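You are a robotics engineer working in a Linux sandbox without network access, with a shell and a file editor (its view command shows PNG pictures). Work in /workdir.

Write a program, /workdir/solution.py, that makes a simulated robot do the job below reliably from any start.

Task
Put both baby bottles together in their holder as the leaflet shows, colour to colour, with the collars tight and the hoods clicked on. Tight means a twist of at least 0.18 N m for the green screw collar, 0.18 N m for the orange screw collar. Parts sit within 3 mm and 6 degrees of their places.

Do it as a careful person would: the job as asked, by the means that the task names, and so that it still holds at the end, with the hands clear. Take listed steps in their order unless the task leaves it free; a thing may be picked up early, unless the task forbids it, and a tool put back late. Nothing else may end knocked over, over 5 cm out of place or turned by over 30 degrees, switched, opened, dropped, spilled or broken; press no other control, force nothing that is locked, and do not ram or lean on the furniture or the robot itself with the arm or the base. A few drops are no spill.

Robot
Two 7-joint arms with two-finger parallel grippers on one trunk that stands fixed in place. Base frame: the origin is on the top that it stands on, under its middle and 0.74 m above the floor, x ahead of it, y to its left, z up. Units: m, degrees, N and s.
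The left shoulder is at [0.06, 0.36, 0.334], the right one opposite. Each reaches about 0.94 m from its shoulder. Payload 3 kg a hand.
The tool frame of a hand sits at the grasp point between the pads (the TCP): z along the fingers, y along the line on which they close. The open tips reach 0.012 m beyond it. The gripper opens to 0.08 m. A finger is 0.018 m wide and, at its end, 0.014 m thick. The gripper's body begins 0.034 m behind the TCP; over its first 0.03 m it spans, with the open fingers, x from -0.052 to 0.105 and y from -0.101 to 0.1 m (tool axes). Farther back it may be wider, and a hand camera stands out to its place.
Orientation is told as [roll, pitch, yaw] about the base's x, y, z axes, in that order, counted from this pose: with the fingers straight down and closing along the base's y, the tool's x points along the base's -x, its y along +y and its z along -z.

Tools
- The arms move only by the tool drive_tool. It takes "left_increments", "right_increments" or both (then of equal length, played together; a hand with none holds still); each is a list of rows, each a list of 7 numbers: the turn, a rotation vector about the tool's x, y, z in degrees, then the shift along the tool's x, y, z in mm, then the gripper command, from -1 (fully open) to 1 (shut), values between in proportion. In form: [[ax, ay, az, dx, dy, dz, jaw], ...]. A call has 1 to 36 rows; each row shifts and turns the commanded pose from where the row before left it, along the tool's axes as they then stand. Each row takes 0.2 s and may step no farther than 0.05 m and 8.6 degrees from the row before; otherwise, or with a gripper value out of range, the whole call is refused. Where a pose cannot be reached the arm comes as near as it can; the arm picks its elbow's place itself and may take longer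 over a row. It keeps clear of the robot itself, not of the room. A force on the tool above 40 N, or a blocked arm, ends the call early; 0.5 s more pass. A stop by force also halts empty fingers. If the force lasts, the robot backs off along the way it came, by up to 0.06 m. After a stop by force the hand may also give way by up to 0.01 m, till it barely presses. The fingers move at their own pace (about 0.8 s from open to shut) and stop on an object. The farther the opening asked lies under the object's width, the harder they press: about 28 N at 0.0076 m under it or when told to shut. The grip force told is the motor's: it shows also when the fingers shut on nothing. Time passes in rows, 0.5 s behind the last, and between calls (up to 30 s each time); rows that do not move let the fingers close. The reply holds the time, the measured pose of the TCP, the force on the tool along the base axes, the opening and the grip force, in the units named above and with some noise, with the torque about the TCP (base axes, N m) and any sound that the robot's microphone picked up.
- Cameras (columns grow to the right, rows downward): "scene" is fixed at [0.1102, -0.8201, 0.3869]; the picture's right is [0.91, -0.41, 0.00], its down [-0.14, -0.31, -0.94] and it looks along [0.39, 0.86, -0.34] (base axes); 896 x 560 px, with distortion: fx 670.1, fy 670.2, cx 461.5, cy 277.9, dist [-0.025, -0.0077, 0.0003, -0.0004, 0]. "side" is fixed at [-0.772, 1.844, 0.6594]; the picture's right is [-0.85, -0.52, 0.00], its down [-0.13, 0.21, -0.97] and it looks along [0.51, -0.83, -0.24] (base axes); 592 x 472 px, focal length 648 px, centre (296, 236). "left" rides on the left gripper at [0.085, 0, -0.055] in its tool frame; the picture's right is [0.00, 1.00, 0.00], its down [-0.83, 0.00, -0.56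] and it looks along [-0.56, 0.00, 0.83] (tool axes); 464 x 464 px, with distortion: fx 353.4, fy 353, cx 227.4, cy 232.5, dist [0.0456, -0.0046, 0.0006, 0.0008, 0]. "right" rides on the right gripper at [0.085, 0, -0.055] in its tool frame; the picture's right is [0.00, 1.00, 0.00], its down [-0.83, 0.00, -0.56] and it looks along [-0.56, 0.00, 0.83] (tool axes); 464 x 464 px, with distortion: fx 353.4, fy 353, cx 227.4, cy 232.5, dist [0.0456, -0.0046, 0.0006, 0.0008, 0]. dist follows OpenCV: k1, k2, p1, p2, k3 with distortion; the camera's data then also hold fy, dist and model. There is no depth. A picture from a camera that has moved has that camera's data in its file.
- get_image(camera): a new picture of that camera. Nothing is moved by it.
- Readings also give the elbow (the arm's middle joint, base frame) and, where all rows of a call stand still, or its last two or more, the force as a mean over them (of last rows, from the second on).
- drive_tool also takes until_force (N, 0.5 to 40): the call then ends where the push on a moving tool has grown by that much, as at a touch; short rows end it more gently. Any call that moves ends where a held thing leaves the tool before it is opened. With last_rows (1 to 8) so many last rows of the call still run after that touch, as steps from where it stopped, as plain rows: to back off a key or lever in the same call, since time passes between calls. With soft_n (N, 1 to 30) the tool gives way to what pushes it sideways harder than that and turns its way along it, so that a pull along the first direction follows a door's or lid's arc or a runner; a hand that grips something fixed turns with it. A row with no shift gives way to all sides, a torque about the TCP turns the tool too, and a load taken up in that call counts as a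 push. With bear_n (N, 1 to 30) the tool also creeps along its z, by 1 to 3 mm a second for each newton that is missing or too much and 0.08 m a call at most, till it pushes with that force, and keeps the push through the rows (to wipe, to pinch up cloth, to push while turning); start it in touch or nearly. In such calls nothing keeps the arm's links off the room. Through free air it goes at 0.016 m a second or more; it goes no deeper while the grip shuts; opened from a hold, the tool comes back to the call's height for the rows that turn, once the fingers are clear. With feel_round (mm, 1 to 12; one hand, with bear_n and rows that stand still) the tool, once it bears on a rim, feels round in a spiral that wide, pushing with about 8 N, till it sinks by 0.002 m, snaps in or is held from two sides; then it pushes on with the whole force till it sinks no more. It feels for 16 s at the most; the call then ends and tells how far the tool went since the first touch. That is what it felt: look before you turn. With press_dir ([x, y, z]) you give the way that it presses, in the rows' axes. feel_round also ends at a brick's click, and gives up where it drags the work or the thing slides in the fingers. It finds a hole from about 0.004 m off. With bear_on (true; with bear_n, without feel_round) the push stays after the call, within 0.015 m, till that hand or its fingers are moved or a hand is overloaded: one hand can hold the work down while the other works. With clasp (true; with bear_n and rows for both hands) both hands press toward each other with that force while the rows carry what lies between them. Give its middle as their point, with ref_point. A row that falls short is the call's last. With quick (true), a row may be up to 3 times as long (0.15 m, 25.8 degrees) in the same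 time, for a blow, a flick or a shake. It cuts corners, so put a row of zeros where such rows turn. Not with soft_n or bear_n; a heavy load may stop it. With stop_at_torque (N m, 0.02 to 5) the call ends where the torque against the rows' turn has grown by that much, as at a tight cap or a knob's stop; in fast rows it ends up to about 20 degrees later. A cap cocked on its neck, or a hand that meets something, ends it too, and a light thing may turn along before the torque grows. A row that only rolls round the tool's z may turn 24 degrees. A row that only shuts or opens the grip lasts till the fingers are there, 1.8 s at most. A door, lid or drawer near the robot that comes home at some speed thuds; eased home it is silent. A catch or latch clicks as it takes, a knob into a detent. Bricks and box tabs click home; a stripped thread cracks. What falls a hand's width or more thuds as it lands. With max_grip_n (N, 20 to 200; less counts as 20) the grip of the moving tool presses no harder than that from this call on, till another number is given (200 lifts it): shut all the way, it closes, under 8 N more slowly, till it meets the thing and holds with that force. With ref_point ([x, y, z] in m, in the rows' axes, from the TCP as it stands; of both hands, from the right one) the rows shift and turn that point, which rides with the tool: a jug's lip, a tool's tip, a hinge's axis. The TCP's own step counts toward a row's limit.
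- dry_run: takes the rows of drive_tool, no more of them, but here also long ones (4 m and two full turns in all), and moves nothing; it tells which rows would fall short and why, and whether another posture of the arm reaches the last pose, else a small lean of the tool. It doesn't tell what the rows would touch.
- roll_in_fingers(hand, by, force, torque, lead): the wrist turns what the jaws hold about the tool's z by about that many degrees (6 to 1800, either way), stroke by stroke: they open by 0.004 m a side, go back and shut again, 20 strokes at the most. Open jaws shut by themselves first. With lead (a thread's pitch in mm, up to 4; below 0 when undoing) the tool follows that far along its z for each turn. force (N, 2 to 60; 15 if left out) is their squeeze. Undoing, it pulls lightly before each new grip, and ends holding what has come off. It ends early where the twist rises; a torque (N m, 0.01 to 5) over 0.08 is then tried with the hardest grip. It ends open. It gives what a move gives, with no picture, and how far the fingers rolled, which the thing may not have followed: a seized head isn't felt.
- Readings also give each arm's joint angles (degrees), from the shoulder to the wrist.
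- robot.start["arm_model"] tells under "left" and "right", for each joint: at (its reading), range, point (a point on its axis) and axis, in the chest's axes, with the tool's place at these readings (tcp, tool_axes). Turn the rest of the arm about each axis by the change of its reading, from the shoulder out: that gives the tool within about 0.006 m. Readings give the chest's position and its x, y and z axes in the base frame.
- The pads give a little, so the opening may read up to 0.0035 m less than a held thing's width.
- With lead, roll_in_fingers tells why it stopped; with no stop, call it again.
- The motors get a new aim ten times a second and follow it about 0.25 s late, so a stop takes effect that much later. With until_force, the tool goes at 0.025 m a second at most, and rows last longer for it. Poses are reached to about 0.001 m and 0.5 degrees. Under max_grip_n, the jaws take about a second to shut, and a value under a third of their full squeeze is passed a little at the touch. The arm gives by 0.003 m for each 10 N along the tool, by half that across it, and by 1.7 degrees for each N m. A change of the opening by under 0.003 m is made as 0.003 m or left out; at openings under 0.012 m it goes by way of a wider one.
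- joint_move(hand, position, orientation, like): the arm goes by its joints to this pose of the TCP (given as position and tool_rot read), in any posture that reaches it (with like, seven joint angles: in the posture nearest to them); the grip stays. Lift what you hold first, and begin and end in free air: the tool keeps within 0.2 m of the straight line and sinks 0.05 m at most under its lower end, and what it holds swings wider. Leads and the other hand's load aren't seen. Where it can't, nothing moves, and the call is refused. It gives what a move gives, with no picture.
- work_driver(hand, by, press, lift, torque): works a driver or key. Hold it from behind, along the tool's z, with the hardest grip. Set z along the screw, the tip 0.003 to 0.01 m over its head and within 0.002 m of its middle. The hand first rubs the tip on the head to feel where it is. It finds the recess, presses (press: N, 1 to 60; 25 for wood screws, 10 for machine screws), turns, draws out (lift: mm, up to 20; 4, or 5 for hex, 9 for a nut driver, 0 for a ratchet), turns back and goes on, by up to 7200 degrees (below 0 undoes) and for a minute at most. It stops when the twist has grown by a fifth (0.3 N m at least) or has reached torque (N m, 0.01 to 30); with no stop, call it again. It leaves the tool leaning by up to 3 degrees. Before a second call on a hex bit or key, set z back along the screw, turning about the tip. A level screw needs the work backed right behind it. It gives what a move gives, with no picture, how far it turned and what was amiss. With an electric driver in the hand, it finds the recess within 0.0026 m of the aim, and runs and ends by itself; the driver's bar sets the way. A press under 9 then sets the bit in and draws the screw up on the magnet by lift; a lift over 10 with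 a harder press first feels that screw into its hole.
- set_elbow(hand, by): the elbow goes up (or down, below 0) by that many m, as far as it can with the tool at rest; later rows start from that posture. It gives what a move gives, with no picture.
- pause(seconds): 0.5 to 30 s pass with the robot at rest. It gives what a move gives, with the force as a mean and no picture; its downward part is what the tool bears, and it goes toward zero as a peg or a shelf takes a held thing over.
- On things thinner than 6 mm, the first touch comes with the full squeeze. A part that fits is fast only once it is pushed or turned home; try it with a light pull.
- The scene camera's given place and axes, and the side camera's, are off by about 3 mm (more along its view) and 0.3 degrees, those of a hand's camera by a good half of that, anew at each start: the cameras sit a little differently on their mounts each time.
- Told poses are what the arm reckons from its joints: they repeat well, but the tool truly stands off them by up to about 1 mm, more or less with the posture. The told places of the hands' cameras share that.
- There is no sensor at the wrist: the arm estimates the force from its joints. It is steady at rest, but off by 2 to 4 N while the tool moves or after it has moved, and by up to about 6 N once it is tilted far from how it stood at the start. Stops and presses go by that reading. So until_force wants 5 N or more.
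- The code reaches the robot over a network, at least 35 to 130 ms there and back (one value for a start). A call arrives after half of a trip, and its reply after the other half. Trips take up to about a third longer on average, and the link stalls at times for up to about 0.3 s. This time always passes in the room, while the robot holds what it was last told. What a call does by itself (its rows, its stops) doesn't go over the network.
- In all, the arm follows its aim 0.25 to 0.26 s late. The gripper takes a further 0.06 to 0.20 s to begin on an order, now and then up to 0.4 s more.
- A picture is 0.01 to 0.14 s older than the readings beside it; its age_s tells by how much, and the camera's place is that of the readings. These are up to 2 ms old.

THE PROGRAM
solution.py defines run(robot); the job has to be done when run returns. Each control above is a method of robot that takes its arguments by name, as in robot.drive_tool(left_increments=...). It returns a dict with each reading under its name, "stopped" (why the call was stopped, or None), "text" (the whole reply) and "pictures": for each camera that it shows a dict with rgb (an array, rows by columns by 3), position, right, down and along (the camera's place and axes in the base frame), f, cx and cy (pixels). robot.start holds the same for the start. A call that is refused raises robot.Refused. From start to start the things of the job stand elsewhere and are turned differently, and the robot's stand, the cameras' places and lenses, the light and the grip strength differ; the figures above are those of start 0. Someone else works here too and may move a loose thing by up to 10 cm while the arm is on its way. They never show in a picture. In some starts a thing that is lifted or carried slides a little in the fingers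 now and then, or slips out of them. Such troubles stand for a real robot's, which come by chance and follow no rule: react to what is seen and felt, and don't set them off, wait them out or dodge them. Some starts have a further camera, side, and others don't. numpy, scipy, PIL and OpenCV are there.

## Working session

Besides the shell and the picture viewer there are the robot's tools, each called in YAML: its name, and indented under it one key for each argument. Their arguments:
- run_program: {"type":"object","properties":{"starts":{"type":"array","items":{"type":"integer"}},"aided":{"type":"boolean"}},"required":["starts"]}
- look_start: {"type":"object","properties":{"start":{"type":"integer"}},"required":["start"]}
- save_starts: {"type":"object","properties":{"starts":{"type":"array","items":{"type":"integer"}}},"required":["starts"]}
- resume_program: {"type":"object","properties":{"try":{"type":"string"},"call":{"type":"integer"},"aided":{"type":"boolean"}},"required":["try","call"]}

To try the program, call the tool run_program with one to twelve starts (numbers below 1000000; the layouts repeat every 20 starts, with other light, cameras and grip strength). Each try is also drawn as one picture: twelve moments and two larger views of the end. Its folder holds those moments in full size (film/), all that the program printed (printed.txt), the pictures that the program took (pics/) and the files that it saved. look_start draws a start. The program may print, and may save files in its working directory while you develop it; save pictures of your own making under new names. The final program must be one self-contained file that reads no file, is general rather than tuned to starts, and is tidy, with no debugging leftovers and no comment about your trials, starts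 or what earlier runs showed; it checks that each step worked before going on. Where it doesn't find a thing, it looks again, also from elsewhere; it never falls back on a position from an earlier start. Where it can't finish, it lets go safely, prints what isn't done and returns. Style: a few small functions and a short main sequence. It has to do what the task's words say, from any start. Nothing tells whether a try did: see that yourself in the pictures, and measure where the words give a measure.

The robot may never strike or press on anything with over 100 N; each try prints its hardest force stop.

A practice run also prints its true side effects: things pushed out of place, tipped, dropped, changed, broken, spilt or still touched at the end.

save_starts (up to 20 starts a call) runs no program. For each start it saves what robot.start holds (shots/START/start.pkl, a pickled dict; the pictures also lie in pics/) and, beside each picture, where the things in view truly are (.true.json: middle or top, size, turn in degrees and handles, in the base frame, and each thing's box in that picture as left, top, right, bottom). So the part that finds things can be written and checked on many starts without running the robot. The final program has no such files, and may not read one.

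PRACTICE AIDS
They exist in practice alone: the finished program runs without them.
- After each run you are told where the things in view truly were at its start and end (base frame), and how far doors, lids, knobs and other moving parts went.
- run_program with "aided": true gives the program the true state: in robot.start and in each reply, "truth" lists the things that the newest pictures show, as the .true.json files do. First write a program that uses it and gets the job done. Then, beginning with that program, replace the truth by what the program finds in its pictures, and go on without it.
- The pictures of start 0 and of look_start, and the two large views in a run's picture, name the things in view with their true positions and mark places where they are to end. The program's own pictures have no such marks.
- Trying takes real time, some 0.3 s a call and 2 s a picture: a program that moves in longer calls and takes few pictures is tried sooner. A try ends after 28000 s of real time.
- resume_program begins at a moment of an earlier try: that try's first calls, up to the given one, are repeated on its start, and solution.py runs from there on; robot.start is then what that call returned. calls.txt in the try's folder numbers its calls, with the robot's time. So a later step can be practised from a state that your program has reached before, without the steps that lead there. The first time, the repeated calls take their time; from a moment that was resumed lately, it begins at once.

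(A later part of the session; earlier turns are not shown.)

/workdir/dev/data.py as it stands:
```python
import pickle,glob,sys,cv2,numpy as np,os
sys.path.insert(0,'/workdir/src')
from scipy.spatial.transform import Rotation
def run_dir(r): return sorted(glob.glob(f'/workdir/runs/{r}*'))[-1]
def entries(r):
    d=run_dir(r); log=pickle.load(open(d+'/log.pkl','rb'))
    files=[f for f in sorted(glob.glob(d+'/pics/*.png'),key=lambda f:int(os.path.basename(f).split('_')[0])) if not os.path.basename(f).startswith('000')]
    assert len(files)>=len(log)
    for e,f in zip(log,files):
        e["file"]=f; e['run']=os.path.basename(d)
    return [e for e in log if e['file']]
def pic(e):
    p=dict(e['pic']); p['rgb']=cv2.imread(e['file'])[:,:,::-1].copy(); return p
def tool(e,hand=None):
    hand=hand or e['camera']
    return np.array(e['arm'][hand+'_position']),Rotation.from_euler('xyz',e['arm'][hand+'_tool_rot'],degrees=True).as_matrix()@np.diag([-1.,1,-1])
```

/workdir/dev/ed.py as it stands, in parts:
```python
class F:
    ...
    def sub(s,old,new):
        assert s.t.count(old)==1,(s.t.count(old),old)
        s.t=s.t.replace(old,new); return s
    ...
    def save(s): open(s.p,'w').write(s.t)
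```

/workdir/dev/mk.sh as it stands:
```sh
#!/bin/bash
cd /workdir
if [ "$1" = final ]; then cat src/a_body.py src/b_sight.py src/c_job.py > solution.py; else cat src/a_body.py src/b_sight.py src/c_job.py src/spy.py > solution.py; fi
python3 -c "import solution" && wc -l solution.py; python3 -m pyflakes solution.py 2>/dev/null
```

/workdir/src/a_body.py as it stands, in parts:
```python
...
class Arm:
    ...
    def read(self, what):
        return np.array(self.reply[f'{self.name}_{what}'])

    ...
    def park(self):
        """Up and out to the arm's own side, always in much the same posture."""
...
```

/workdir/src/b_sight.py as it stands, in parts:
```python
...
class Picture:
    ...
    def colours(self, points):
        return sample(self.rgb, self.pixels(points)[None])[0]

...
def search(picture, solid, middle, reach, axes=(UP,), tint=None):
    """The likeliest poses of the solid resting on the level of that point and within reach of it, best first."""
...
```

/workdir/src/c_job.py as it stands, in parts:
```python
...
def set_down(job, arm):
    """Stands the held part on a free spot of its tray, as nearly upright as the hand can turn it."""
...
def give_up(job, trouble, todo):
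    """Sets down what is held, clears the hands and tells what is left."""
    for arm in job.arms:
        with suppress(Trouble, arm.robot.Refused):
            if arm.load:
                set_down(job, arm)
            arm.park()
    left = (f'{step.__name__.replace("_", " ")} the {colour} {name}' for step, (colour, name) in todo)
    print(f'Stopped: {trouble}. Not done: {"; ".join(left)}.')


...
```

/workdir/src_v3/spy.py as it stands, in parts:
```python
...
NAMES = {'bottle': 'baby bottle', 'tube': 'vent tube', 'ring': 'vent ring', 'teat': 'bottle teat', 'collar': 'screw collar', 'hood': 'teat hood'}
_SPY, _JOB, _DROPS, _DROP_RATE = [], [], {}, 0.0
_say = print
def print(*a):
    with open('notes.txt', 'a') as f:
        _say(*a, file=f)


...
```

```bash
cd /workdir && python3 - <<'E'
import sys; sys.path.insert(0,'dev')
from ed import F
F('c_job.py').sub('''        with suppress(Trouble, arm.robot.Refused):
            if arm.load:
                set_down(job, arm)
            arm.park()
''','''        with suppress(Trouble, arm.robot.Refused):
            if arm.load:
                set_down(job, arm)
        with suppress(Trouble, arm.robot.Refused):
            arm.park()
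''').save()
E
dev/mk.sh final
cat > dev/lint.py <<'E'
import ast,builtins,symtable,sys,re
src=open('/workdir/solution.py').read()
top=symtable.symtable(src,'s','exec'); defined={s.get_name() for s in top.get_symbols() if s.is_assigned() or s.is_imported() or s.is_namespace()}
used=set()
def walk(t):
    for s in t.get_symbols():
        if (s.is_global() or t is top) and s.is_referenced():
            used.add(s.get_name())
            if s.get_name() not in defined and not hasattr(builtins,s.get_name()): print('UNDEFINED',s.get_name(),'in',t.get_name())
        elif t is not top and t.get_type()=='function' and s.is_local() and not s.is_referenced() and s.get_name()!='_' and not s.get_name().startswith('.') and not any(s.get_name() in [x.get_name() for x in c.get_symbols()] for c in t.get_children()): print('unused local',s.get_name(),'in',t.get_name())
    for c in t.get_children(): walk(c)
walk(top)
print('unused globals',defined-used)
for n in ast.walk(ast.parse(src)):
    if isinstance(n,ast.ClassDef):
        for f in n.body:
            if isinstance(f,ast.FunctionDef) and not f.name.startswith('__') and not re.search(r'\.%s\b'%f.name,src): print('unused method',f.name)
print('longest',sorted(((n.end_lineno-n.lineno+1,n.name) for n in ast.walk(ast.parse(src)) if isinstance(n,ast.FunctionDef)),reverse=True)[:5],'maxlen',max(map(len,src.splitlines())))
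E
python3 dev/lint.py
cd dev && cat > same.py <<'E'
from show import *
import time
def mod(d):
    g={}; exec(''.join(open(f'/workdir/{d}/{f}').read() for f in ('a_body.py','b_sight.py','c_job.py')),g); return g
O,N=mod('src_v3'),mod('src')
es=entries('032_start40'); worst=0
for e in es[4:60:4]:
    for name in O['KINDS']:
        part=('green' if e['camera']=='left' else 'orange',name)
        if part not in e['loose']: continue
        r=[]
        for g in (O,N):
            P=g['Picture'](pic(e),e['mount'],e['white']); t=time.time()
            r.append(g['search'](P,g['SOLIDS'][name],np.array(e['loose'][part][0]),0.03,g['resting_axes'](name,(90,))[:3]))
        assert len(r[0])==len(r[1])
        for a,b in zip(*r): worst=max(worst,np.abs(a.foot-b.foot).max(),abs(a.score-b.score),abs(a.shown-b.shown),np.abs(a.colours.sum()-b.colours.sum())/1e4)
print('worst',worst, np.abs(O['HAND_BODY']-N['HAND_BODY']).max(), O['KINDS']==N['KINDS'])
E
python3 same.py
```

```text
1274 solution.py
unused local spacing in block
unused local radius in drum
unused local foot in posts_of
unused local axis in posts_of
unused local spread in calibrate
UNDEFINED self in top
UNDEFINED colour in top
unused local but in things
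unused local line in way
unused local sweep in way
unused local height in way
unused local size in resting_axes
unused local picture in best_sighting
unused local taken in best_sighting
unused local x in search_fallen
unused local y in search_fallen
unused local radius in search_fallen
unused local colour in spot_on_stack
unused local name in spot_on_stack
unused local foot in note_leaflet
unused local side in spot_kind
unused local picture in find_set
unused local lean in set_down
unused local posts in set_down
unused local play in see_load
unused local tilt in see_load
unused globals {'run'}
longest [(27, 'tighten'), (24, 'fetch'), (24, 'calibrate'), (23, 'best_pose'), (22, 'nudge')] maxlen 120
worst 0 7.979727989493313e-17 True
```

```bash
cd /workdir && sed -i 's/_SPY, _JOB, _DROPS, _DROP_RATE = \[\], \[\], {}, 0.0/_SPY, _JOB, _DROPS, _DROP_RATE = [], [], {}, 0.15/' src/spy.py && dev/mk.sh && grep -n "_DROP_RATE =" solution.py
```

```text
1532 solution.py
```

run_program:
  starts: [41,42,43,44,45,46,47,48]
  aided: true

```text
start 41: the program ran to its end; ended at 291 s after 119 calls; force stops 0; side effects: none; picture: runs/033_start41/film.png
truly, at the start (base frame, m): twin bottle holder middle [0.31, 0.009, 0.019], turned 95.0 degrees; green baby bottle middle [0.414, 0.449, 0.062], turned -89.0 degrees; blue vent tube middle [0.416, 0.364, 0.056], turned -89.0 degrees; white vent ring middle [0.418, 0.279, 0.015], turned -89.0 degrees; baby bottle teat middle [0.303, 0.276, 0.023], turned -89.0 degrees; orange baby bottle middle [0.425, -0.421, 0.062], turned -89.0 degrees; blue vent tube middle [0.424, -0.336, 0.056], turned -89.0 degrees; white vent ring middle [0.422, -0.251, 0.015], turned -89.0 degrees; baby bottle teat middle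 [0.307, -0.253, 0.023], turned -89.0 degrees; green screw collar middle [0.301, 0.361, 0.017], turned -89.0 degrees; green teat hood middle [0.299, 0.446, 0.029], turned -89.0 degrees; orange screw collar middle [0.309, -0.338, 0.017], turned -89.0 degrees; orange teat hood middle [0.31, -0.423, 0.029], turned -89.0 degrees; teal t-shirt middle [0.613, -0.411, 0.032], its own corners (two of the hem, then the upper outer ends) [[0.534, -0.415, 0.001], [0.606, -0.407, 0.001], [0.662, -0.509, 0.001], [0.558, -0.334, 0.001]], the middle of its top edge [0.697, -0.433, 0.005], 21% lying open; baby bottle leaflet middle [0.625, 0.0, 0.133], turned -90.0 degrees; second bottle tray middle [0.364, -0.337, 0.022], turned -89.0 degrees
truly, at the end (base frame, m): twin bottle holder middle [0.309, 0.009, 0.019], turned 95.0 degrees; green baby bottle middle [0.313, -0.046, 0.067], turned 179.0 degrees; blue vent tube middle [0.416, 0.364, 0.056], turned -89.0 degrees; white vent ring middle [0.418, 0.279, 0.015], turned -89.0 degrees; baby bottle teat middle [0.303, 0.276, 0.023], turned -89.0 degrees; orange baby bottle middle [0.377, -0.431, 0.03], turned -36.0 degrees; blue vent tube middle [0.424, -0.335, 0.056], turned -92.0 degrees; white vent ring middle [0.422, -0.251, 0.015], turned -89.0 degrees; baby bottle teat middle [0.307, -0.253, 0.023], turned -89.0 degrees; green screw collar middle [0.301, 0.361, 0.017], turned -89.0 degrees; green teat hood middle [0.299, 0.446, 0.029], turned -89.0 degrees; orange screw collar middle [0.309, -0.338, 0.017], turned -89.0 degrees; orange teat hood middle [0.306, -0.42, 0.029], turned -88.0 degrees; first bottle tray middle [0.356, 0.363, 0.022], turned -89.0 degrees; second bottle tray middle [0.364, -0.337, 0.022], turned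 -89.0 degrees; teal t-shirt middle [0.613, -0.411, 0.032], its own corners (two of the hem, then the upper outer ends) [[0.534, -0.415, 0.001], [0.606, -0.407, 0.001], [0.662, -0.509, 0.001], [0.558, -0.334, 0.001]], the middle of its top edge [0.697, -0.433, 0.005], 21% lying open
Stopped: no clear way for the hand. Not done: put on the orange bottle; put on the green tube; put o

start 42: the program ran to its end; ended at 731 s after 475 calls; force stops 0; side effects: none; picture: runs/033_start42/film.png
truly, at the start (base frame, m): twin bottle holder middle [0.231, 0.037, 0.019], turned -54.0 degrees; green baby bottle middle [0.36, 0.409, 0.062], turned -89.0 degrees; blue vent tube middle [0.362, 0.324, 0.056], turned -89.0 degrees; white vent ring middle [0.363, 0.239, 0.015], turned -89.0 degrees; baby bottle teat middle [0.248, 0.237, 0.023], turned -89.0 degrees; orange baby bottle middle [0.374, -0.405, 0.062], turned -90.0 degrees; blue vent tube middle [0.374, -0.32, 0.056], turned -90.0 degrees; white vent ring middle [0.375, -0.235, 0.015], turned -90.0 degrees; baby bottle teat middle [0.26, -0.234, 0.023], turned -90.0 degrees; green screw collar middle [0.247, 0.322, 0.017], turned -89.0 degrees; green teat hood middle [0.245, 0.407, 0.029], turned -89.0 degrees; orange screw collar middle [0.259, -0.319, 0.017], turned -90.0 degrees; orange teat hood middle [0.259, -0.404, 0.029], turned -90.0 degrees; baby bottle leaflet middle [0.577, -0.005, 0.133], turned -90.0 degrees; teal t-shirt middle [0.563, -0.411, 0.032], its own corners (two of the hem, then the upper outer ends) [[0.484, -0.415, 0.001], [0.556, -0.407, 0.001], [0.612, -0.509, 0.001], [0.508, -0.334, 0.001]], the middle of its top edge [0.647, -0.433, 0.005], 21% lying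 open; second bottle tray middle [0.314, -0.319, 0.022], turned -90.0 degrees
truly, at the end (base frame, m): twin bottle holder middle [0.23, 0.037, 0.019], turned -55.0 degrees; green baby bottle middle [0.197, 0.083, 0.067], turned 177.0 degrees; blue vent tube middle [0.197, 0.083, 0.089], turned -145.0 degrees; white vent ring middle [0.197, 0.083, 0.13], turned -110.0 degrees; baby bottle teat middle [0.197, 0.083, 0.151], turned -101.0 degrees; orange baby bottle middle [0.261, -0.009, 0.067], turned 5.0 degrees; blue vent tube middle [0.261, -0.009, 0.089], turned -40.0 degrees; white vent ring middle [0.261, -0.009, 0.13], turned -75.0 degrees; baby bottle teat middle [0.262, -0.009, 0.151], turned -77.0 degrees; green screw collar middle [0.197, 0.083, 0.125], turned 90.0 degrees; green teat hood middle [0.197, 0.083, 0.152], turned 153.0 degrees; orange screw collar middle [0.261, -0.009, 0.125], turned 32.0 degrees; orange teat hood middle [0.261, -0.009, 0.152], turned 17.0 degrees; first bottle tray middle [0.302, 0.323, 0.022], turned -89.0 degrees; second bottle tray middle [0.314, -0.319, 0.022], turned -90.0 degrees; teal t-shirt middle [0.563, -0.411, 0.032], its own corners (two of the hem, then the upper outer ends) [[0.484, -0.415, 0.001], [0.556, -0.407, 0.001], [0.612, -0.509, 0.001], [0.508, -0.334, 0.001]], the middle of its top edge [0.647, -0.433, 0.005], 21% lying open

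start 43: the program ran to its end; ended at 692 s after 453 calls; force stops 0; side effects: none; picture: runs/033_start43/film.png
truly, at the start (base frame, m): twin bottle holder middle [0.364, -0.034, 0.019], turned -60.0 degrees; green baby bottle middle [0.412, 0.41, 0.062], turned -91.0 degrees; blue vent tube middle [0.41, 0.325, 0.056], turned -91.0 degrees; white vent ring middle [0.408, 0.24, 0.015], turned -91.0 degrees; baby bottle teat middle [0.293, 0.243, 0.023], turned -91.0 degrees; orange baby bottle middle [0.414, -0.425, 0.062], turned -89.0 degrees; blue vent tube middle [0.412, -0.341, 0.056], turned -89.0 degrees; white vent ring middle [0.409, -0.256, 0.015], turned -89.0 degrees; baby bottle teat middle [0.294, -0.258, 0.023], turned -89.0 degrees; green screw collar middle [0.295, 0.328, 0.017], turned -91.0 degrees; green teat hood middle [0.297, 0.413, 0.029], turned -91.0 degrees; orange screw collar middle [0.297, -0.343, 0.017], turned -89.0 degrees; orange teat hood middle [0.299, -0.428, 0.029], turned -89.0 degrees; baby bottle leaflet middle [0.624, 0.02, 0.133], turned -90.0 degrees; teal t-shirt middle [0.613, -0.411, 0.032], its own corners (two of the hem, then the upper outer ends) [[0.534, -0.415, 0.001], [0.606, -0.407, 0.001], [0.662, -0.509, 0.001], [0.558, -0.334, 0.001]], the middle of its top edge [0.697, -0.433, 0.005], 21% lying open; second bottle tray middle [0.352, -0.342, 0.022], turned -89.0 degrees
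truly, at the end (base frame, m): twin bottle holder middle [0.364, -0.034, 0.019], turned -60.0 degrees; green baby bottle middle [0.336, 0.015, 0.067], turned -171.0 degrees; blue vent tube middle [0.336, 0.015, 0.089], turned -138.0 degrees; white vent ring middle [0.336, 0.015, 0.13], turned -101.0 degrees; baby bottle teat middle [0.336, 0.015, 0.151], turned -87.0 degrees; orange baby bottle middle [0.393, -0.083, 0.067], turned 7.0 degrees; blue vent tube middle [0.393, -0.082, 0.089], turned -56.0 degrees; white vent ring middle [0.393, -0.082, 0.13], turned -100.0 degrees; baby bottle teat middle [0.393, -0.082, 0.151], turned -142.0 degrees; green screw collar middle [0.336, 0.015, 0.125], turned 57.0 degrees; green teat hood middle [0.336, 0.015, 0.152], turned 165.0 degrees; orange screw collar middle [0.393, -0.083, 0.125], turned 25.0 degrees; orange teat hood middle [0.393, -0.083, 0.152], turned -13.0 degrees; second bottle tray middle [0.352, -0.342, 0.022], turned -89.0 degrees; first bottle tray middle [0.35, 0.326, 0.022], turned -91.0 degrees; teal t-shirt middle [0.613, -0.411, 0.032], its own corners (two of the hem, then the upper outer ends) [[0.534, -0.415, 0.001], [0.606, -0.407, 0.001], [0.662, -0.509, 0.001], [0.558, -0.334, 0.001]], the middle of its top edge [0.697, -0.433, 0.005], 21% lying open

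start 44: the program ran to its end; ended at 768 s after 504 calls; force stops 0; side effects: none; picture: runs/033_start44/film.png
truly, at the start (base frame, m): twin bottle holder middle [0.283, -0.02, 0.019], turned 142.0 degrees; green baby bottle middle [0.431, 0.394, 0.062], turned -91.0 degrees; blue vent tube middle [0.43, 0.309, 0.056], turned -91.0 degrees; white vent ring middle [0.429, 0.224, 0.015], turned -91.0 degrees; baby bottle teat middle [0.314, 0.226, 0.023], turned -91.0 degrees; orange baby bottle middle [0.409, -0.396, 0.062], turned -92.0 degrees; blue vent tube middle [0.411, -0.311, 0.056], turned -92.0 degrees; white vent ring middle [0.414, -0.226, 0.015], turned -92.0 degrees; baby bottle teat middle [0.299, -0.223, 0.023], turned -92.0 degrees; green screw collar middle [0.315, 0.311, 0.017], turned -91.0 degrees; green teat hood middle [0.316, 0.396, 0.029], turned -91.0 degrees; orange screw collar middle [0.296, -0.308, 0.017], turned -92.0 degrees; orange teat hood middle [0.294, -0.393, 0.029], turned -92.0 degrees; teal t-shirt middle [0.613, -0.41, 0.032], its own corners (two of the hem, then the upper outer ends) [[0.534, -0.415, 0.001], [0.606, -0.407, 0.001], [0.662, -0.509, 0.001], [0.558, -0.334, 0.001]], the middle of its top edge [0.697, -0.433, 0.005], 21% lying open; second bottle tray middle [0.351, -0.309, 0.022], turned -92.0 degrees; baby bottle leaflet middle [0.629, 0.02, 0.133], turned -90.0 degrees
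truly, at the end (base frame, m): twin bottle holder middle [0.282, -0.02, 0.019], turned 142.0 degrees; green baby bottle middle [0.326, -0.055, 0.067], turned 178.0 degrees; blue vent tube middle [0.326, -0.055, 0.089], turned -135.0 degrees; white vent ring middle [0.326, -0.055, 0.13], turned -110.0 degrees; baby bottle teat middle [0.326, -0.055, 0.151], turned -109.0 degrees; orange baby bottle middle [0.238, 0.014, 0.067], turned 17.0 degrees; blue vent tube middle [0.237, 0.015, 0.089], turned -47.0 degrees; white vent ring middle [0.237, 0.016, 0.13], turned -82.0 degrees; baby bottle teat middle [0.237, 0.014, 0.151], turned -85.0 degrees; green screw collar middle [0.326, -0.055, 0.125], turned 49.0 degrees; green teat hood middle [0.326, -0.055, 0.152], turned 87.0 degrees; orange screw collar middle [0.238, 0.014, 0.125], turned 66.0 degrees; orange teat hood middle [0.238, 0.014, 0.152], turned 31.0 degrees; first bottle tray middle [0.37, 0.31, 0.022], turned -91.0 degrees; second bottle tray middle [0.351, -0.309, 0.022], turned -92.0 degrees; teal t-shirt middle [0.613, -0.41, 0.032], its own corners (two of the hem, then the upper outer ends) [[0.534, -0.415, 0.001], [0.606, -0.407, 0.001], [0.662, -0.509, 0.001], [0.558, -0.334, 0.001]], the middle of its top edge [0.697, -0.433, 0.005], 21% lying open

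start 45: the program ran to its end; ended at 755 s after 508 calls; force stops 1, the hardest at 40 N; side effects: none; picture: runs/033_start45/film.png
truly, at the start (base frame, m): twin bottle holder middle [0.23, -0.009, 0.019], turned -176.0 degrees; green baby bottle middle [0.361, 0.384, 0.062], turned -91.0 degrees; blue vent tube middle [0.36, 0.299, 0.056], turned -91.0 degrees; white vent ring middle [0.358, 0.214, 0.015], turned -91.0 degrees; baby bottle teat middle [0.243, 0.216, 0.023], turned -91.0 degrees; orange baby bottle middle [0.374, -0.467, 0.062], turned -88.0 degrees; blue vent tube middle [0.372, -0.382, 0.056], turned -88.0 degrees; white vent ring middle [0.37, -0.297, 0.015], turned -88.0 degrees; baby bottle teat middle [0.255, -0.3, 0.023], turned -88.0 degrees; green screw collar middle [0.245, 0.301, 0.017], turned -91.0 degrees; green teat hood middle [0.246, 0.386, 0.029], turned -91.0 degrees; orange screw collar middle [0.257, -0.385, 0.017], turned -88.0 degrees; orange teat hood middle [0.259, -0.47, 0.029], turned -88.0 degrees; baby bottle leaflet middle [0.576, -0.054, 0.133], turned -90.0 degrees; teal t-shirt middle [0.563, -0.461, 0.032], its own corners (two of the hem, then the upper outer ends) [[0.484, -0.465, 0.001], [0.556, -0.457, 0.001], [0.612, -0.559, 0.001], [0.508, -0.384, 0.001]], the middle of its top edge [0.647, -0.483, 0.005], 21% lying open; second bottle tray middle [0.312, -0.383, 0.022], turned -88.0 degrees
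truly, at the end (base frame, m): twin bottle holder middle [0.229, -0.009, 0.019], turned -176.0 degrees; green baby bottle middle [0.285, -0.004, 0.067], turned 176.0 degrees; blue vent tube middle [0.285, -0.003, 0.089], turned -139.0 degrees; white vent ring middle [0.285, -0.004, 0.13], turned -60.0 degrees; baby bottle teat middle [0.285, -0.003, 0.151], turned -96.0 degrees; orange baby bottle middle [0.173, -0.011, 0.067], turned 2.0 degrees; blue vent tube middle [0.173, -0.012, 0.089], turned -26.0 degrees; white vent ring middle [0.174, -0.012, 0.13], turned -83.0 degrees; baby bottle teat middle [0.174, -0.012, 0.151], turned -81.0 degrees; green screw collar middle [0.285, -0.004, 0.125], turned 49.0 degrees; green teat hood middle [0.285, -0.004, 0.152], turned -158.0 degrees; orange screw collar middle [0.173, -0.011, 0.125], turned 66.0 degrees; orange teat hood middle [0.173, -0.011, 0.152], turned 12.0 degrees; second bottle tray middle [0.312, -0.384, 0.022], turned -89.0 degrees; teal t-shirt middle [0.563, -0.461, 0.032], its own corners (two of the hem, then the upper outer ends) [[0.484, -0.465, 0.001], [0.556, -0.457, 0.001], [0.612, -0.559, 0.001], [0.508, -0.384, 0.001]], the middle of its top edge [0.647, -0.483, 0.005], 21% lying open; first bottle tray middle [0.3, 0.3, 0.022], turned -91.0 degrees

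start 46: the program ran to its end; ended at 905 s after 551 calls; force stops 0; side effects: none; picture: runs/033_start46/film.png
truly, at the start (base frame, m): twin bottle holder middle [0.352, 0.12, 0.019], turned -167.0 degrees; green baby bottle middle [0.422, 0.483, 0.062], turned -91.0 degrees; blue vent tube middle [0.421, 0.398, 0.056], turned -91.0 degrees; white vent ring middle [0.419, 0.313, 0.015], turned -91.0 degrees; baby bottle teat middle [0.304, 0.316, 0.023], turned -91.0 degrees; orange baby bottle middle [0.411, -0.358, 0.062], turned -94.0 degrees; blue vent tube middle [0.417, -0.273, 0.056], turned -94.0 degrees; white vent ring middle [0.424, -0.188, 0.015], turned -94.0 degrees; baby bottle teat middle [0.309, -0.18, 0.023], turned -94.0 degrees; green screw collar middle [0.306, 0.401, 0.017], turned -91.0 degrees; green teat hood middle [0.307, 0.486, 0.029], turned -91.0 degrees; orange screw collar middle [0.303, -0.264, 0.017], turned -94.0 degrees; orange teat hood middle [0.296, -0.349, 0.029], turned -94.0 degrees; baby bottle leaflet middle [0.625, 0.05, 0.133], turned -90.0 degrees; first bottle tray middle [0.361, 0.4, 0.022], turned -91.0 degrees; teal t-shirt middle [0.613, -0.36, 0.032], its own corners (two of the hem, then the upper outer ends) [[0.534, -0.365, 0.001], [0.606, -0.357, 0.001], [0.662, -0.459, 0.001], [0.558, -0.284, 0.001]], the middle of its top edge [0.697, -0.383, 0.005], 21% lying open
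truly, at the end (base frame, m): twin bottle holder middle [0.351, 0.12, 0.019], turned -167.0 degrees; green baby bottle middle [0.405, 0.132, 0.067], turned -163.0 degrees; blue vent tube middle [0.405, 0.133, 0.089], turned -130.0 degrees; white vent ring middle [0.405, 0.132, 0.13], turned -78.0 degrees; baby bottle teat middle [0.405, 0.132, 0.151], turned -73.0 degrees; orange baby bottle middle [0.297, 0.107, 0.067], turned -60.0 degrees; blue vent tube middle [0.297, 0.107, 0.089], turned -41.0 degrees; white vent ring middle [0.298, 0.108, 0.13], turned -66.0 degrees; baby bottle teat middle [0.297, 0.108, 0.151], turned -69.0 degrees; green screw collar middle [0.405, 0.132, 0.125], turned 63.0 degrees; green teat hood middle [0.405, 0.132, 0.152], turned 179.0 degrees; orange screw collar middle [0.297, 0.107, 0.125], turned 125.0 degrees; orange teat hood middle [0.297, 0.107, 0.152], turned -35.0 degrees; first bottle tray middle [0.361, 0.4, 0.022], turned -91.0 degrees; second bottle tray middle [0.358, -0.268, 0.022], turned -94.0 degrees; teal t-shirt middle [0.613, -0.36, 0.032], its own corners (two of the hem, then the upper outer ends) [[0.534, -0.365, 0.001], [0.606, -0.357, 0.001], [0.662, -0.459, 0.001], [0.558, -0.284, 0.001]], the middle of its top edge [0.697, -0.383, 0.005], 21% lying open

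start 47: the program ran to its end; ended at 544 s after 484 calls; force stops 0; side effects: none; picture: runs/033_start47/film.png
truly, at the start (base frame, m): twin bottle holder middle [0.258, 0.013, 0.019], turned -26.0 degrees; green baby bottle middle [0.359, 0.37, 0.062], turned -91.0 degrees; blue vent tube middle [0.357, 0.285, 0.056], turned -91.0 degrees; white vent ring middle [0.356, 0.2, 0.015], turned -91.0 degrees; baby bottle teat middle [0.241, 0.203, 0.023], turned -91.0 degrees; orange baby bottle middle [0.365, -0.469, 0.062], turned -92.0 degrees; blue vent tube middle [0.368, -0.384, 0.056], turned -92.0 degrees; white vent ring middle [0.372, -0.299, 0.015], turned -92.0 degrees; baby bottle teat middle [0.257, -0.295, 0.023], turned -92.0 degrees; green screw collar middle [0.242, 0.288, 0.017], turned -91.0 degrees; green teat hood middle [0.244, 0.373, 0.029], turned -91.0 degrees; orange screw collar middle [0.253, -0.38, 0.017], turned -92.0 degrees; orange teat hood middle [0.25, -0.465, 0.029], turned -92.0 degrees; baby bottle leaflet middle [0.58, -0.052, 0.133], turned -91.0 degrees; teal t-shirt middle [0.563, -0.461, 0.032], its own corners (two of the hem, then the upper outer ends) [[0.484, -0.465, 0.001], [0.556, -0.457, 0.001], [0.612, -0.559, 0.001], [0.508, -0.384, 0.001]], the middle of its top edge [0.647, -0.483, 0.005], 21% lying open; first bottle tray middle [0.297, 0.286, 0.022], turned -91.0 degrees
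truly, at the end (base frame, m): twin bottle holder middle [0.256, 0.013, 0.019], turned -27.0 degrees; green baby bottle middle [0.205, 0.039, 0.067], turned 172.0 degrees; blue vent tube middle [0.204, 0.039, 0.089], turned -143.0 degrees; white vent ring middle [0.203, 0.039, 0.13], turned -110.0 degrees; baby bottle teat middle [0.241, -0.009, 0.02], turned -155.0 degrees; orange baby bottle middle [0.305, -0.012, 0.067], turned -30.0 degrees; blue vent tube middle [0.305, -0.011, 0.089], turned -33.0 degrees; white vent ring middle [0.305, -0.011, 0.13], turned -1.0 degrees; baby bottle teat middle [0.257, -0.295, 0.023], turned -92.0 degrees; green screw collar middle [0.242, 0.288, 0.017], turned -91.0 degrees; green teat hood middle [0.244, 0.373, 0.029], turned -91.0 degrees; orange screw collar middle [0.253, -0.38, 0.017], turned -92.0 degrees; orange teat hood middle [0.25, -0.465, 0.029], turned -92.0 degrees; second bottle tray middle [0.308, -0.382, 0.022], turned -92.0 degrees; teal t-shirt middle [0.563, -0.461, 0.032], its own corners (two of the hem, then the upper outer ends) [[0.484, -0.465, 0.001], [0.556, -0.457, 0.001], [0.612, -0.559, 0.001], [0.508, -0.384, 0.001]], the middle of its top edge [0.647, -0.483, 0.005], 21% lying open; first bottle tray middle [0.297, 0.286, 0.022], turned -91.0 degrees
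Stopped: no clear way for the hand. Not done: put on the green teat; put on the orange teat; put on

start 48: the program ran to its end; ended at 690 s after 469 calls; force stops 0; side effects: none; picture: runs/033_start48/film.png
truly, at the start (base frame, m): twin bottle holder middle [0.33, 0.073, 0.019], turned 44.0 degrees; green baby bottle middle [0.424, 0.495, 0.062], turned -98.0 degrees; blue vent tube middle [0.412, 0.411, 0.056], turned -98.0 degrees; white vent ring middle [0.4, 0.327, 0.015], turned -98.0 degrees; baby bottle teat middle [0.286, 0.343, 0.023], turned -98.0 degrees; orange baby bottle middle [0.407, -0.33, 0.062], turned -92.0 degrees; blue vent tube middle [0.41, -0.245, 0.056], turned -92.0 degrees; white vent ring middle [0.413, -0.16, 0.015], turned -92.0 degrees; baby bottle teat middle [0.298, -0.156, 0.023], turned -92.0 degrees; green screw collar middle [0.298, 0.427, 0.017], turned -98.0 degrees; green teat hood middle [0.31, 0.512, 0.029], turned -98.0 degrees; orange screw collar middle [0.295, -0.241, 0.017], turned -92.0 degrees; orange teat hood middle [0.292, -0.326, 0.029], turned -92.0 degrees; baby bottle leaflet middle [0.626, 0.077, 0.133], turned -91.0 degrees; teal t-shirt middle [0.613, -0.311, 0.032], its own corners (two of the hem, then the upper outer ends) [[0.534, -0.315, 0.001], [0.606, -0.307, 0.001], [0.662, -0.409, 0.001], [0.558, -0.234, 0.001]], the middle of its top edge [0.697, -0.333, 0.005], 21% lying open; first bottle tray middle [0.353, 0.42, 0.022], turned -98.0 degrees
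truly, at the end (base frame, m): twin bottle holder middle [0.329, 0.073, 0.019], turned 44.0 degrees; green baby bottle middle [0.288, 0.034, 0.067], turned 177.0 degrees; blue vent tube middle [0.288, 0.034, 0.089], turned -160.0 degrees; white vent ring middle [0.288, 0.033, 0.13], turned 174.0 degrees; baby bottle teat middle [0.287, 0.034, 0.151], turned -149.0 degrees; orange baby bottle middle [0.369, 0.112, 0.067], turned -70.0 degrees; blue vent tube middle [0.369, 0.111, 0.089], turned -54.0 degrees; white vent ring middle [0.369, 0.111, 0.13], turned -75.0 degrees; baby bottle teat middle [0.369, 0.111, 0.151], turned -75.0 degrees; green screw collar middle [0.288, 0.034, 0.125], turned 51.0 degrees; green teat hood middle [0.288, 0.034, 0.152], turned 156.0 degrees; orange screw collar middle [0.369, 0.112, 0.125], turned 88.0 degrees; orange teat hood middle [0.369, 0.112, 0.152], turned -47.0 degrees; first bottle tray middle [0.353, 0.42, 0.022], turned -98.0 degrees; second bottle tray middle [0.35, -0.243, 0.022], turned -92.0 degrees; teal t-shirt middle [0.613, -0.311, 0.032], its own corners (two of the hem, then the upper outer ends) [[0.534, -0.315, 0.001], [0.606, -0.307, 0.001], [0.662, -0.409, 0.001], [0.558, -0.234, 0.001]], the middle of its top edge [0.697, -0.333, 0.005], 21% lying open
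```

```bash
cd /workdir && dev/drops.sh 033 300
```

```text
S41 
  68 DROP o-bottle: slip found(88/90 0.50) NOWAY@81 NOWAY@83 NOWAY@85 NOWAY@87 NOWAY@89 NOWAY@91 NOWAY@93 NOWAY@95 NOWAY@97 NOWAY@99 NOWAY@101 NOWAY@103 NOWAY@105 NOWAY@107 NOWAY@109 NOWAY@111 NOWAY@113 NOWAY@115 
  Stopped: no clear way for the hand. Not done: put on the orange bottle; put on t 
  END [('green', 'tube', 422, -33.0, 0), ('green', 'ring', 341, -114.8, 0)]
S42 
  413 DROP o-hood: slip found(1/0 0.70) got(30>31) OK 
  END ok
S43  
  END ok
S44 
  223 DROP g-collar: slip found(0/0 0.60) got(30>30) OK 
  417 DROP g-hood: slip found(0/0 0.64) got(30>30) OK 
  END ok
S45 
  138 DROP g-ring: slip found(15/165 0.68) got(45>30) down(30) put_on:the part has to be taken anew@167 got(10>10) OK 
  END [('green', 'ring', 2, 0.3, 180)]
S46 
  207 DROP o-teat: slip found(0/0 0.55) got(0>0) OK 
  278 DROP o-collar: slip found(131/129 0.65) MET@300 got(45>-85) down(-35) put_on:the part has to be taken anew@318 moved got(0>0) OK 
  END ok
S47 
  67 o-bottle: slip found(0/0 0.60) got(0>0) OK 
  180 o-ring: slip found(0/0 0.82) got(10>10) OK 
  225 DROP g-teat: slip found(105/114 0.52 ERR125) found(114/114 0.42 ERR107) moved found(114/114 0.42 ERR106) moved found(110/114 0.44 ERR328) moved NOWAY@284 NOWAY@298 NOWAY@312 NOWAY@326 NOWAY@340 NOWAY@354 NOWAY@368 NOWAY@382 NOWAY@396 NOWAY@410 NOWAY@424 NOWAY@438 NOWAY@452 NOWAY@466 NOWAY@480 
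  Stopped: no clear way for the hand. Not done: put on the green teat; put on the  
  END [('green', 'teat', 58, -131.0, 114), ('green', 'collar', 252, -107.5, 0)]
S48 
  403 o-hood: moved moved moved got(0>0) OK 
  END ok
```

View /workdir/runs/033_start41/film.png

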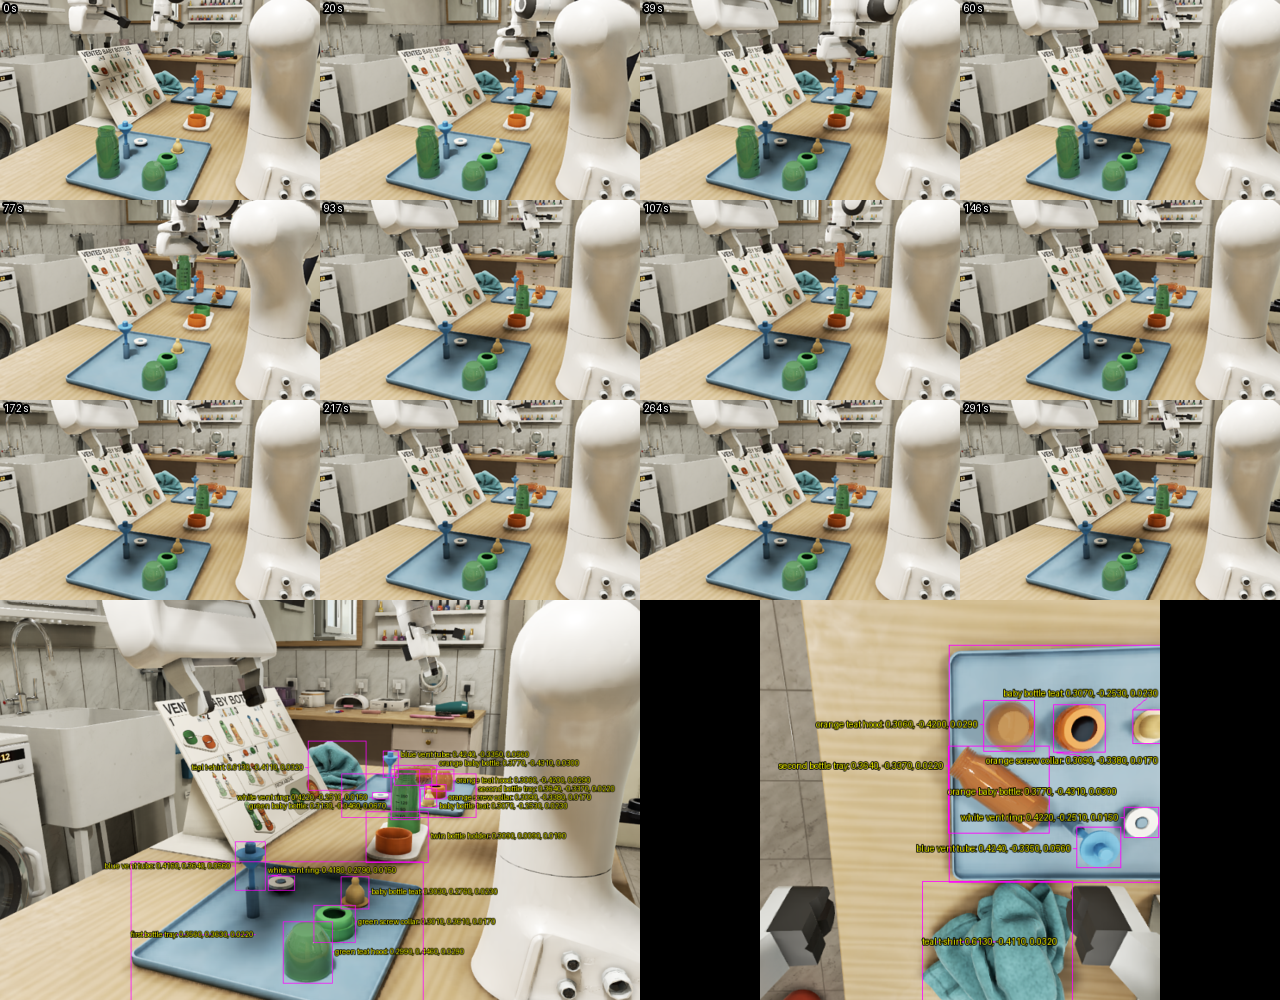

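```bash
cd /workdir && grep -n -B6 -A6 "stop:" runs/033_start45/notes.txt | cut -c1-220; echo; sed -n '/FORCED/,$p' runs/033_start41/notes.txt | head -12 | cut -c1-220; echo; sed -n '/FORCED/,$p' runs/033_start47/notes.txt | head -24 | cut -c1-220; cat dev/t2.py; cat dev/show.py
```

```text
68 t107 FORCED DROP ('orange', 'bottle') [ 0.4153 -0.374   0.2351]
69   moved ('orange', 'hood') [0.31, -0.423, 0.029] -> [0.306, -0.42, 0.029] tilt 0 hand at 0.277
69 t108 !! Setback in carry ('carry', ('orange', 'bottle')) the part slipped out
75 t116 !! NOT seated ('orange', 'bottle') dz 2.0 tilt 0.8 off 0.5 score 0.17 tint 0.93 err [-72.7 494.9  39. ] true tilt 90
76 t116 on stack ('orange', 'bottle') None
79 t123 found again ('orange', 'bottle') [ 0.3766 -0.4307  0.03  ] tilt 88 to -126 score 0.50 err [-0.4  0.3  0. ] true tilt 90
79 t123 !! Setback in put_on ('put_on', ('orange', 'bottle')) the part does not sit right
81 t147 !! Setback in nudge ('nudge', ('orange', 'bottle')) no clear way for the hand
83 t156 !! Setback in nudge ('nudge', ('orange', 'bottle')) no clear way for the hand
85 t164 !! Setback in nudge ('nudge', ('orange', 'bottle')) no clear way for the hand
87 t172 !! Setback in nudge ('nudge', ('orange', 'bottle')) no clear way for the hand
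89 t180 !! Setback in nudge ('nudge', ('orange', 'bottle')) no clear way for the hand

225 t354 FORCED DROP ('green', 'teat') [0.2247 0.0184 0.1906]
226   heard: thud
226 t355 !! Setback in carry ('carry', ('green', 'teat')) the part slipped out
232 t362 !! NOT seated ('green', 'teat') dz 0.9 tilt 2.9 off 0.8 score 0.43 tint 0.01 err [-38.2  48.5 132.9] true tilt 114
233 t362 on stack ('green', 'teat') None
236 t364 found again ('green', 'teat') [0.2882 0.1074 0.0158] tilt 105 to -90 score 0.52 err [ 47.2 116.4  -4.2] true tilt 114
236 t364 !! Setback in put_on ('put_on', ('green', 'teat')) the part does not sit right
247 t399 found again ('green', 'teat') [0.289  0.0866 0.0149] tilt 114 to 60 score 0.42 err [48.  95.6 -5.1] true tilt 114
247 t399 !! Setback in follow ('fetch', ('green', 'teat')) the part was not where it had been
260 t433 found again ('green', 'teat') [0.278  0.0912 0.0149] tilt 114 to 61 score 0.42 err [ 37.  100.2  -5.1] true tilt 114
260 t433 !! Setback in follow ('fetch', ('green', 'teat')) the part was not where it had been
270 t455 found again ('green', 'teat') [0.0348 0.2461 0.0149] tilt 110 to -101 score 0.44 err [-206.2  255.1   -5.1] true tilt 114
270 t455 !! Setback in follow ('fetch', ('green', 'teat')) the part was not where it had been
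284 t464 !! Setback in nudge ('nudge', ('green', 'teat')) no clear way for the hand
298 t469 !! Setback in nudge ('nudge', ('green', 'teat')) no clear way for the hand
312 t474 !! Setback in nudge ('nudge', ('green', 'teat')) no clear way for the hand
326 t479 !! Setback in nudge ('nudge', ('green', 'teat')) no clear way for the hand
340 t484 !! Setback in nudge ('nudge', ('green', 'teat')) no clear way for the hand
354 t489 !! Setback in nudge ('nudge', ('green', 'teat')) no clear way for the hand
368 t494 !! Setback in nudge ('nudge', ('green', 'teat')) no clear way for the hand
382 t499 !! Setback in nudge ('nudge', ('green', 'teat')) no clear way for the hand
396 t505 !! Setback in nudge ('nudge', ('green', 'teat')) no clear way for the hand
410 t510 !! Setback in nudge ('nudge', ('green', 'teat')) no clear way for the hand
424 t515 !! Setback in nudge ('nudge', ('green', 'teat')) no clear way for the hand
from lab2 import *
import sys
run=sys.argv[1]; calls=list(map(int,sys.argv[2].split(','))); sc=float(sys.argv[3]) if len(sys.argv)>3 else 0.7
ims=[]
es=entries(run)
for k,e in enumerate(es):
    if e['call'] not in calls: continue
    P=load(e); part=e['label'][1]; s=es[k+1]['loose'].get(part) or e['loose'].get(part)
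    im=draw(P,SOLIDS[part[1]],Sighting(*s)) if s else np.clip(P.rgb,0,255).astype(np.uint8)[:,:,::-1].copy()
    p,A=tool(e); print(e['call'],e['label'],p.round(4),e['arm'][e['camera']+'_tool_rot'])
    cv2.putText(im,str(e['call']),(3,20),0,0.7,(0,0,255),2); ims.append(im)
montage(ims,min(4,len(ims)),sc)
from data import *
def montage(ims,cols,sc=1,path='/tmp/m.png'):
    ims=[cv2.resize(i,None,fx=sc,fy=sc,interpolation=cv2.INTER_AREA if sc<1 else cv2.INTER_CUBIC) for i in ims]
    h=max(i.shape[0] for i in ims); w=max(i.shape[1] for i in ims)
    ims=[cv2.copyMakeBorder(i,0,h-i.shape[0],0,w-i.shape[1],0) for i in ims]
    while len(ims)%cols: ims.append(np.zeros_like(ims[0]))
    cv2.imwrite(path,np.vstack([np.hstack(ims[k:k+cols]) for k in range(0,len(ims),cols)]))
def flip(im,text=''):
    im=im[::-1,::-1].copy(); cv2.putText(im,text,(3,20),0,0.7,(0,0,255),2); return im
```

```bash
cd /workdir/dev && grep -n "touch" ../runs/033_start45/notes.txt | tail -8 | cut -c1-200; grep -n "snap" ../runs/033_start45/notes.txt; python3 - <<'E'
from lab2 import *
es=entries('033_start47')
print([(e['call'],e['label'][0]) for e in es if 225<e['call']<275 and e['label']])
E
python3 t2.py 033_start47 236,240,243,247,251,256,260,264,267,270 0.8
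```

```text
31:165 t240   touch [0.3509 0.3749 0.0191] [-1.8  0.3 -1.8]
109:479 t713   touch [ 0.1734 -0.0111  0.1516] [-0.4 -0.5  4.9]
113:490 t731   touch [ 0.2873 -0.0055  0.1888] [-2.  -0.2  3.4]
117:502 t749   touch [ 0.1731 -0.01    0.1888] [ 0.2 -0.9  3. ]
112:490   heard: snap
116:502   heard: snap
[(230, 'see_seated'), (232, 'see_seated'), (233, 'put_on'), (236, 'find_part'), (241, 'fetch'), (244, 'find_part'), (247, 'find_part'), (253, 'fetch'), (257, 'find_part'), (260, 'find_part'), (266, 'fetch'), (270, 'find_part')]
236 ('find_part', ('green', 'teat')) [ 0.2392 -0.0044  0.3298] [-0.1, 29.9, -0.1]
247 ('find_part', ('green', 'teat')) [0.3143 0.2875 0.3279] [-0.2, 30.2, 0.0]
260 ('find_part', ('green', 'teat')) [0.3135 0.2879 0.3291] [-0.1, 30.1, 0.3]Traceback (most recent call last):
  File "/workdir/dev/t2.py", line 8, in <module>
    P=load(e); part=e['label'][1]; s=es[k+1]['loose'].get(part) or e['loose'].get(part)
                                     ~~^^^^^
IndexError: list index out of range
```

View /tmp/m.png

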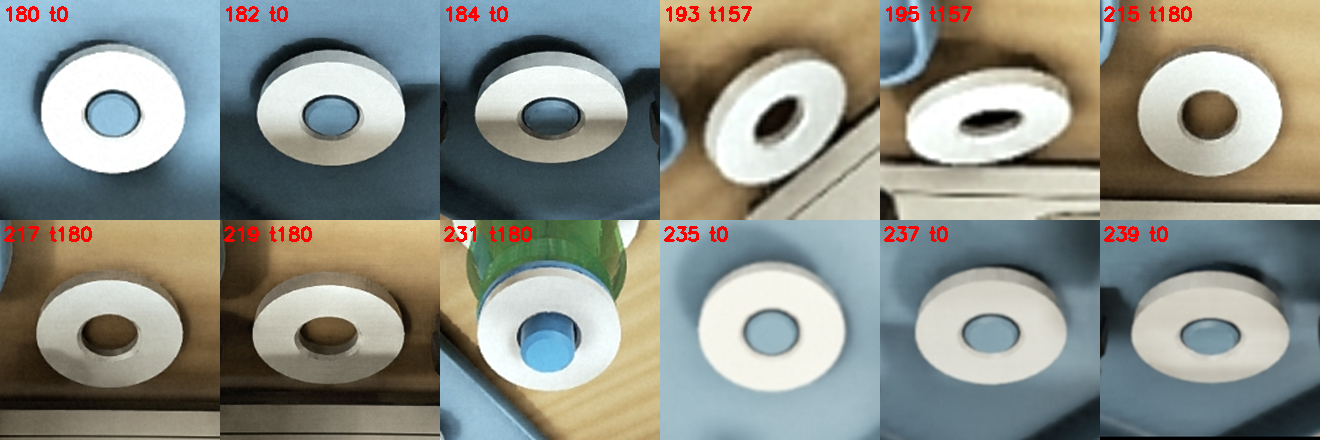

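```bash
cd /workdir/dev && sed -i 's/s=es\[k+1\]/s=es[min(k+1,len(es)-1)]/' t2.py && python3 t2.py 033_start47 232,236,241,244,247,257,260,270 0.8; sed -n 100,117p ../runs/033_start45/notes.txt | cut -c1-200; sed -n 476,481p ../runs/033_start45/calls.txt | cut -c1-300
```

```text
232 ('see_seated', ('green', 'teat')) [0.2035 0.0392 0.2161] [0.1, 30.0, -5.8]
236 ('find_part', ('green', 'teat')) [ 0.2392 -0.0044  0.3298] [-0.1, 29.9, -0.1]
241 ('fetch', ('green', 'teat')) [0.2882 0.1075 0.0901] [-0.2, -15.1, -90.1]
244 ('find_part', ('green', 'teat')) [0.3042 0.1245 0.3303] [0.6, 29.9, 0.4]
247 ('find_part', ('green', 'teat')) [0.3143 0.2875 0.3279] [-0.2, 30.2, 0.0]
257 ('find_part', ('green', 'teat')) [0.2972 0.0729 0.3297] [-0.5, 29.9, -0.4]
260 ('find_part', ('green', 'teat')) [0.3135 0.2879 0.3291] [-0.1, 30.1, 0.3]
270 ('find_part', ('green', 'teat')) [0.2858 0.0764 0.3291] [0.0, 29.8, 0.1]
424 t634   stroke w 0.0463 T 0.42 H 0.39 F [ 2.  -1.6  2.8] d [ 0.9 -0.1 -0.8] 0.125 64.0 1
434 t650 seated ('orange', 'collar') dz 0.8 tilt 0.5 off 0.5 score 0.53 tint 0.98 err [ 1.2 -1.   0.3] true tilt 0
444 t664 fetched ('green', 'hood') w 0.0533 hang [-16.6  -0.   16.8] yaw 8 lean 45 upright at 45 3
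448 t671  load ('green', 'hood') slid [ 1.4  0.1 -0.7] tilt 1.2 score 0.53 err [ 2.3 -0.1 -1.1]
448 t671  stack green score 0.49 err [ 1.3 -0.3]
457 t682 seated ('green', 'hood') dz 0.3 tilt 0.4 off 0.3 score 0.64 tint 0.70 err [1.3 0.2 0.1] true tilt 0
467 t695 fetched ('orange', 'hood') w 0.0536 hang [-11.4  -0.   19.8] yaw -59 lean 30 upright at 30 3
471 t703  load ('orange', 'hood') slid [ 0.8 -0.3 -0.7] tilt 0.6 score 0.66 err [ 0.3 -0.2 -0.6]
471 t703  stack orange score 0.44 err [ 0.7 -0.7]
479 t713   touch [ 0.1734 -0.0111  0.1516] [-0.4 -0.5  4.9]
483 t717 seated ('orange', 'hood') dz -0.4 tilt 0.4 off 0.0 score 0.65 tint 0.99 err [ 0.1 -1.1 -0.6] true tilt 0
487 t725  stack green score 0.50 err [ 1.3 -0.1]
490   heard: snap
490 t731   touch [ 0.2873 -0.0055  0.1888] [-2.  -0.2  3.4]
494 t734 seated ('green', 'hood') dz -1.1 tilt 1.5 off 2.0 score 0.50 tint 0.74 err [ 2.7 -1.3 -1.3] true tilt 0
498 t742  stack orange score 0.54 err [ 0.2 -0.3]
502   heard: snap
502 t749   touch [ 0.1731 -0.01    0.1888] [ 0.2 -0.9  3. ]
476 709.4 s drive_tool
477 710.4 s drive_tool
478 711.3 s drive_tool
479 713.2 s drive_tool
480 714.2 s drive_tool
481 715.7 s drive_tool
```

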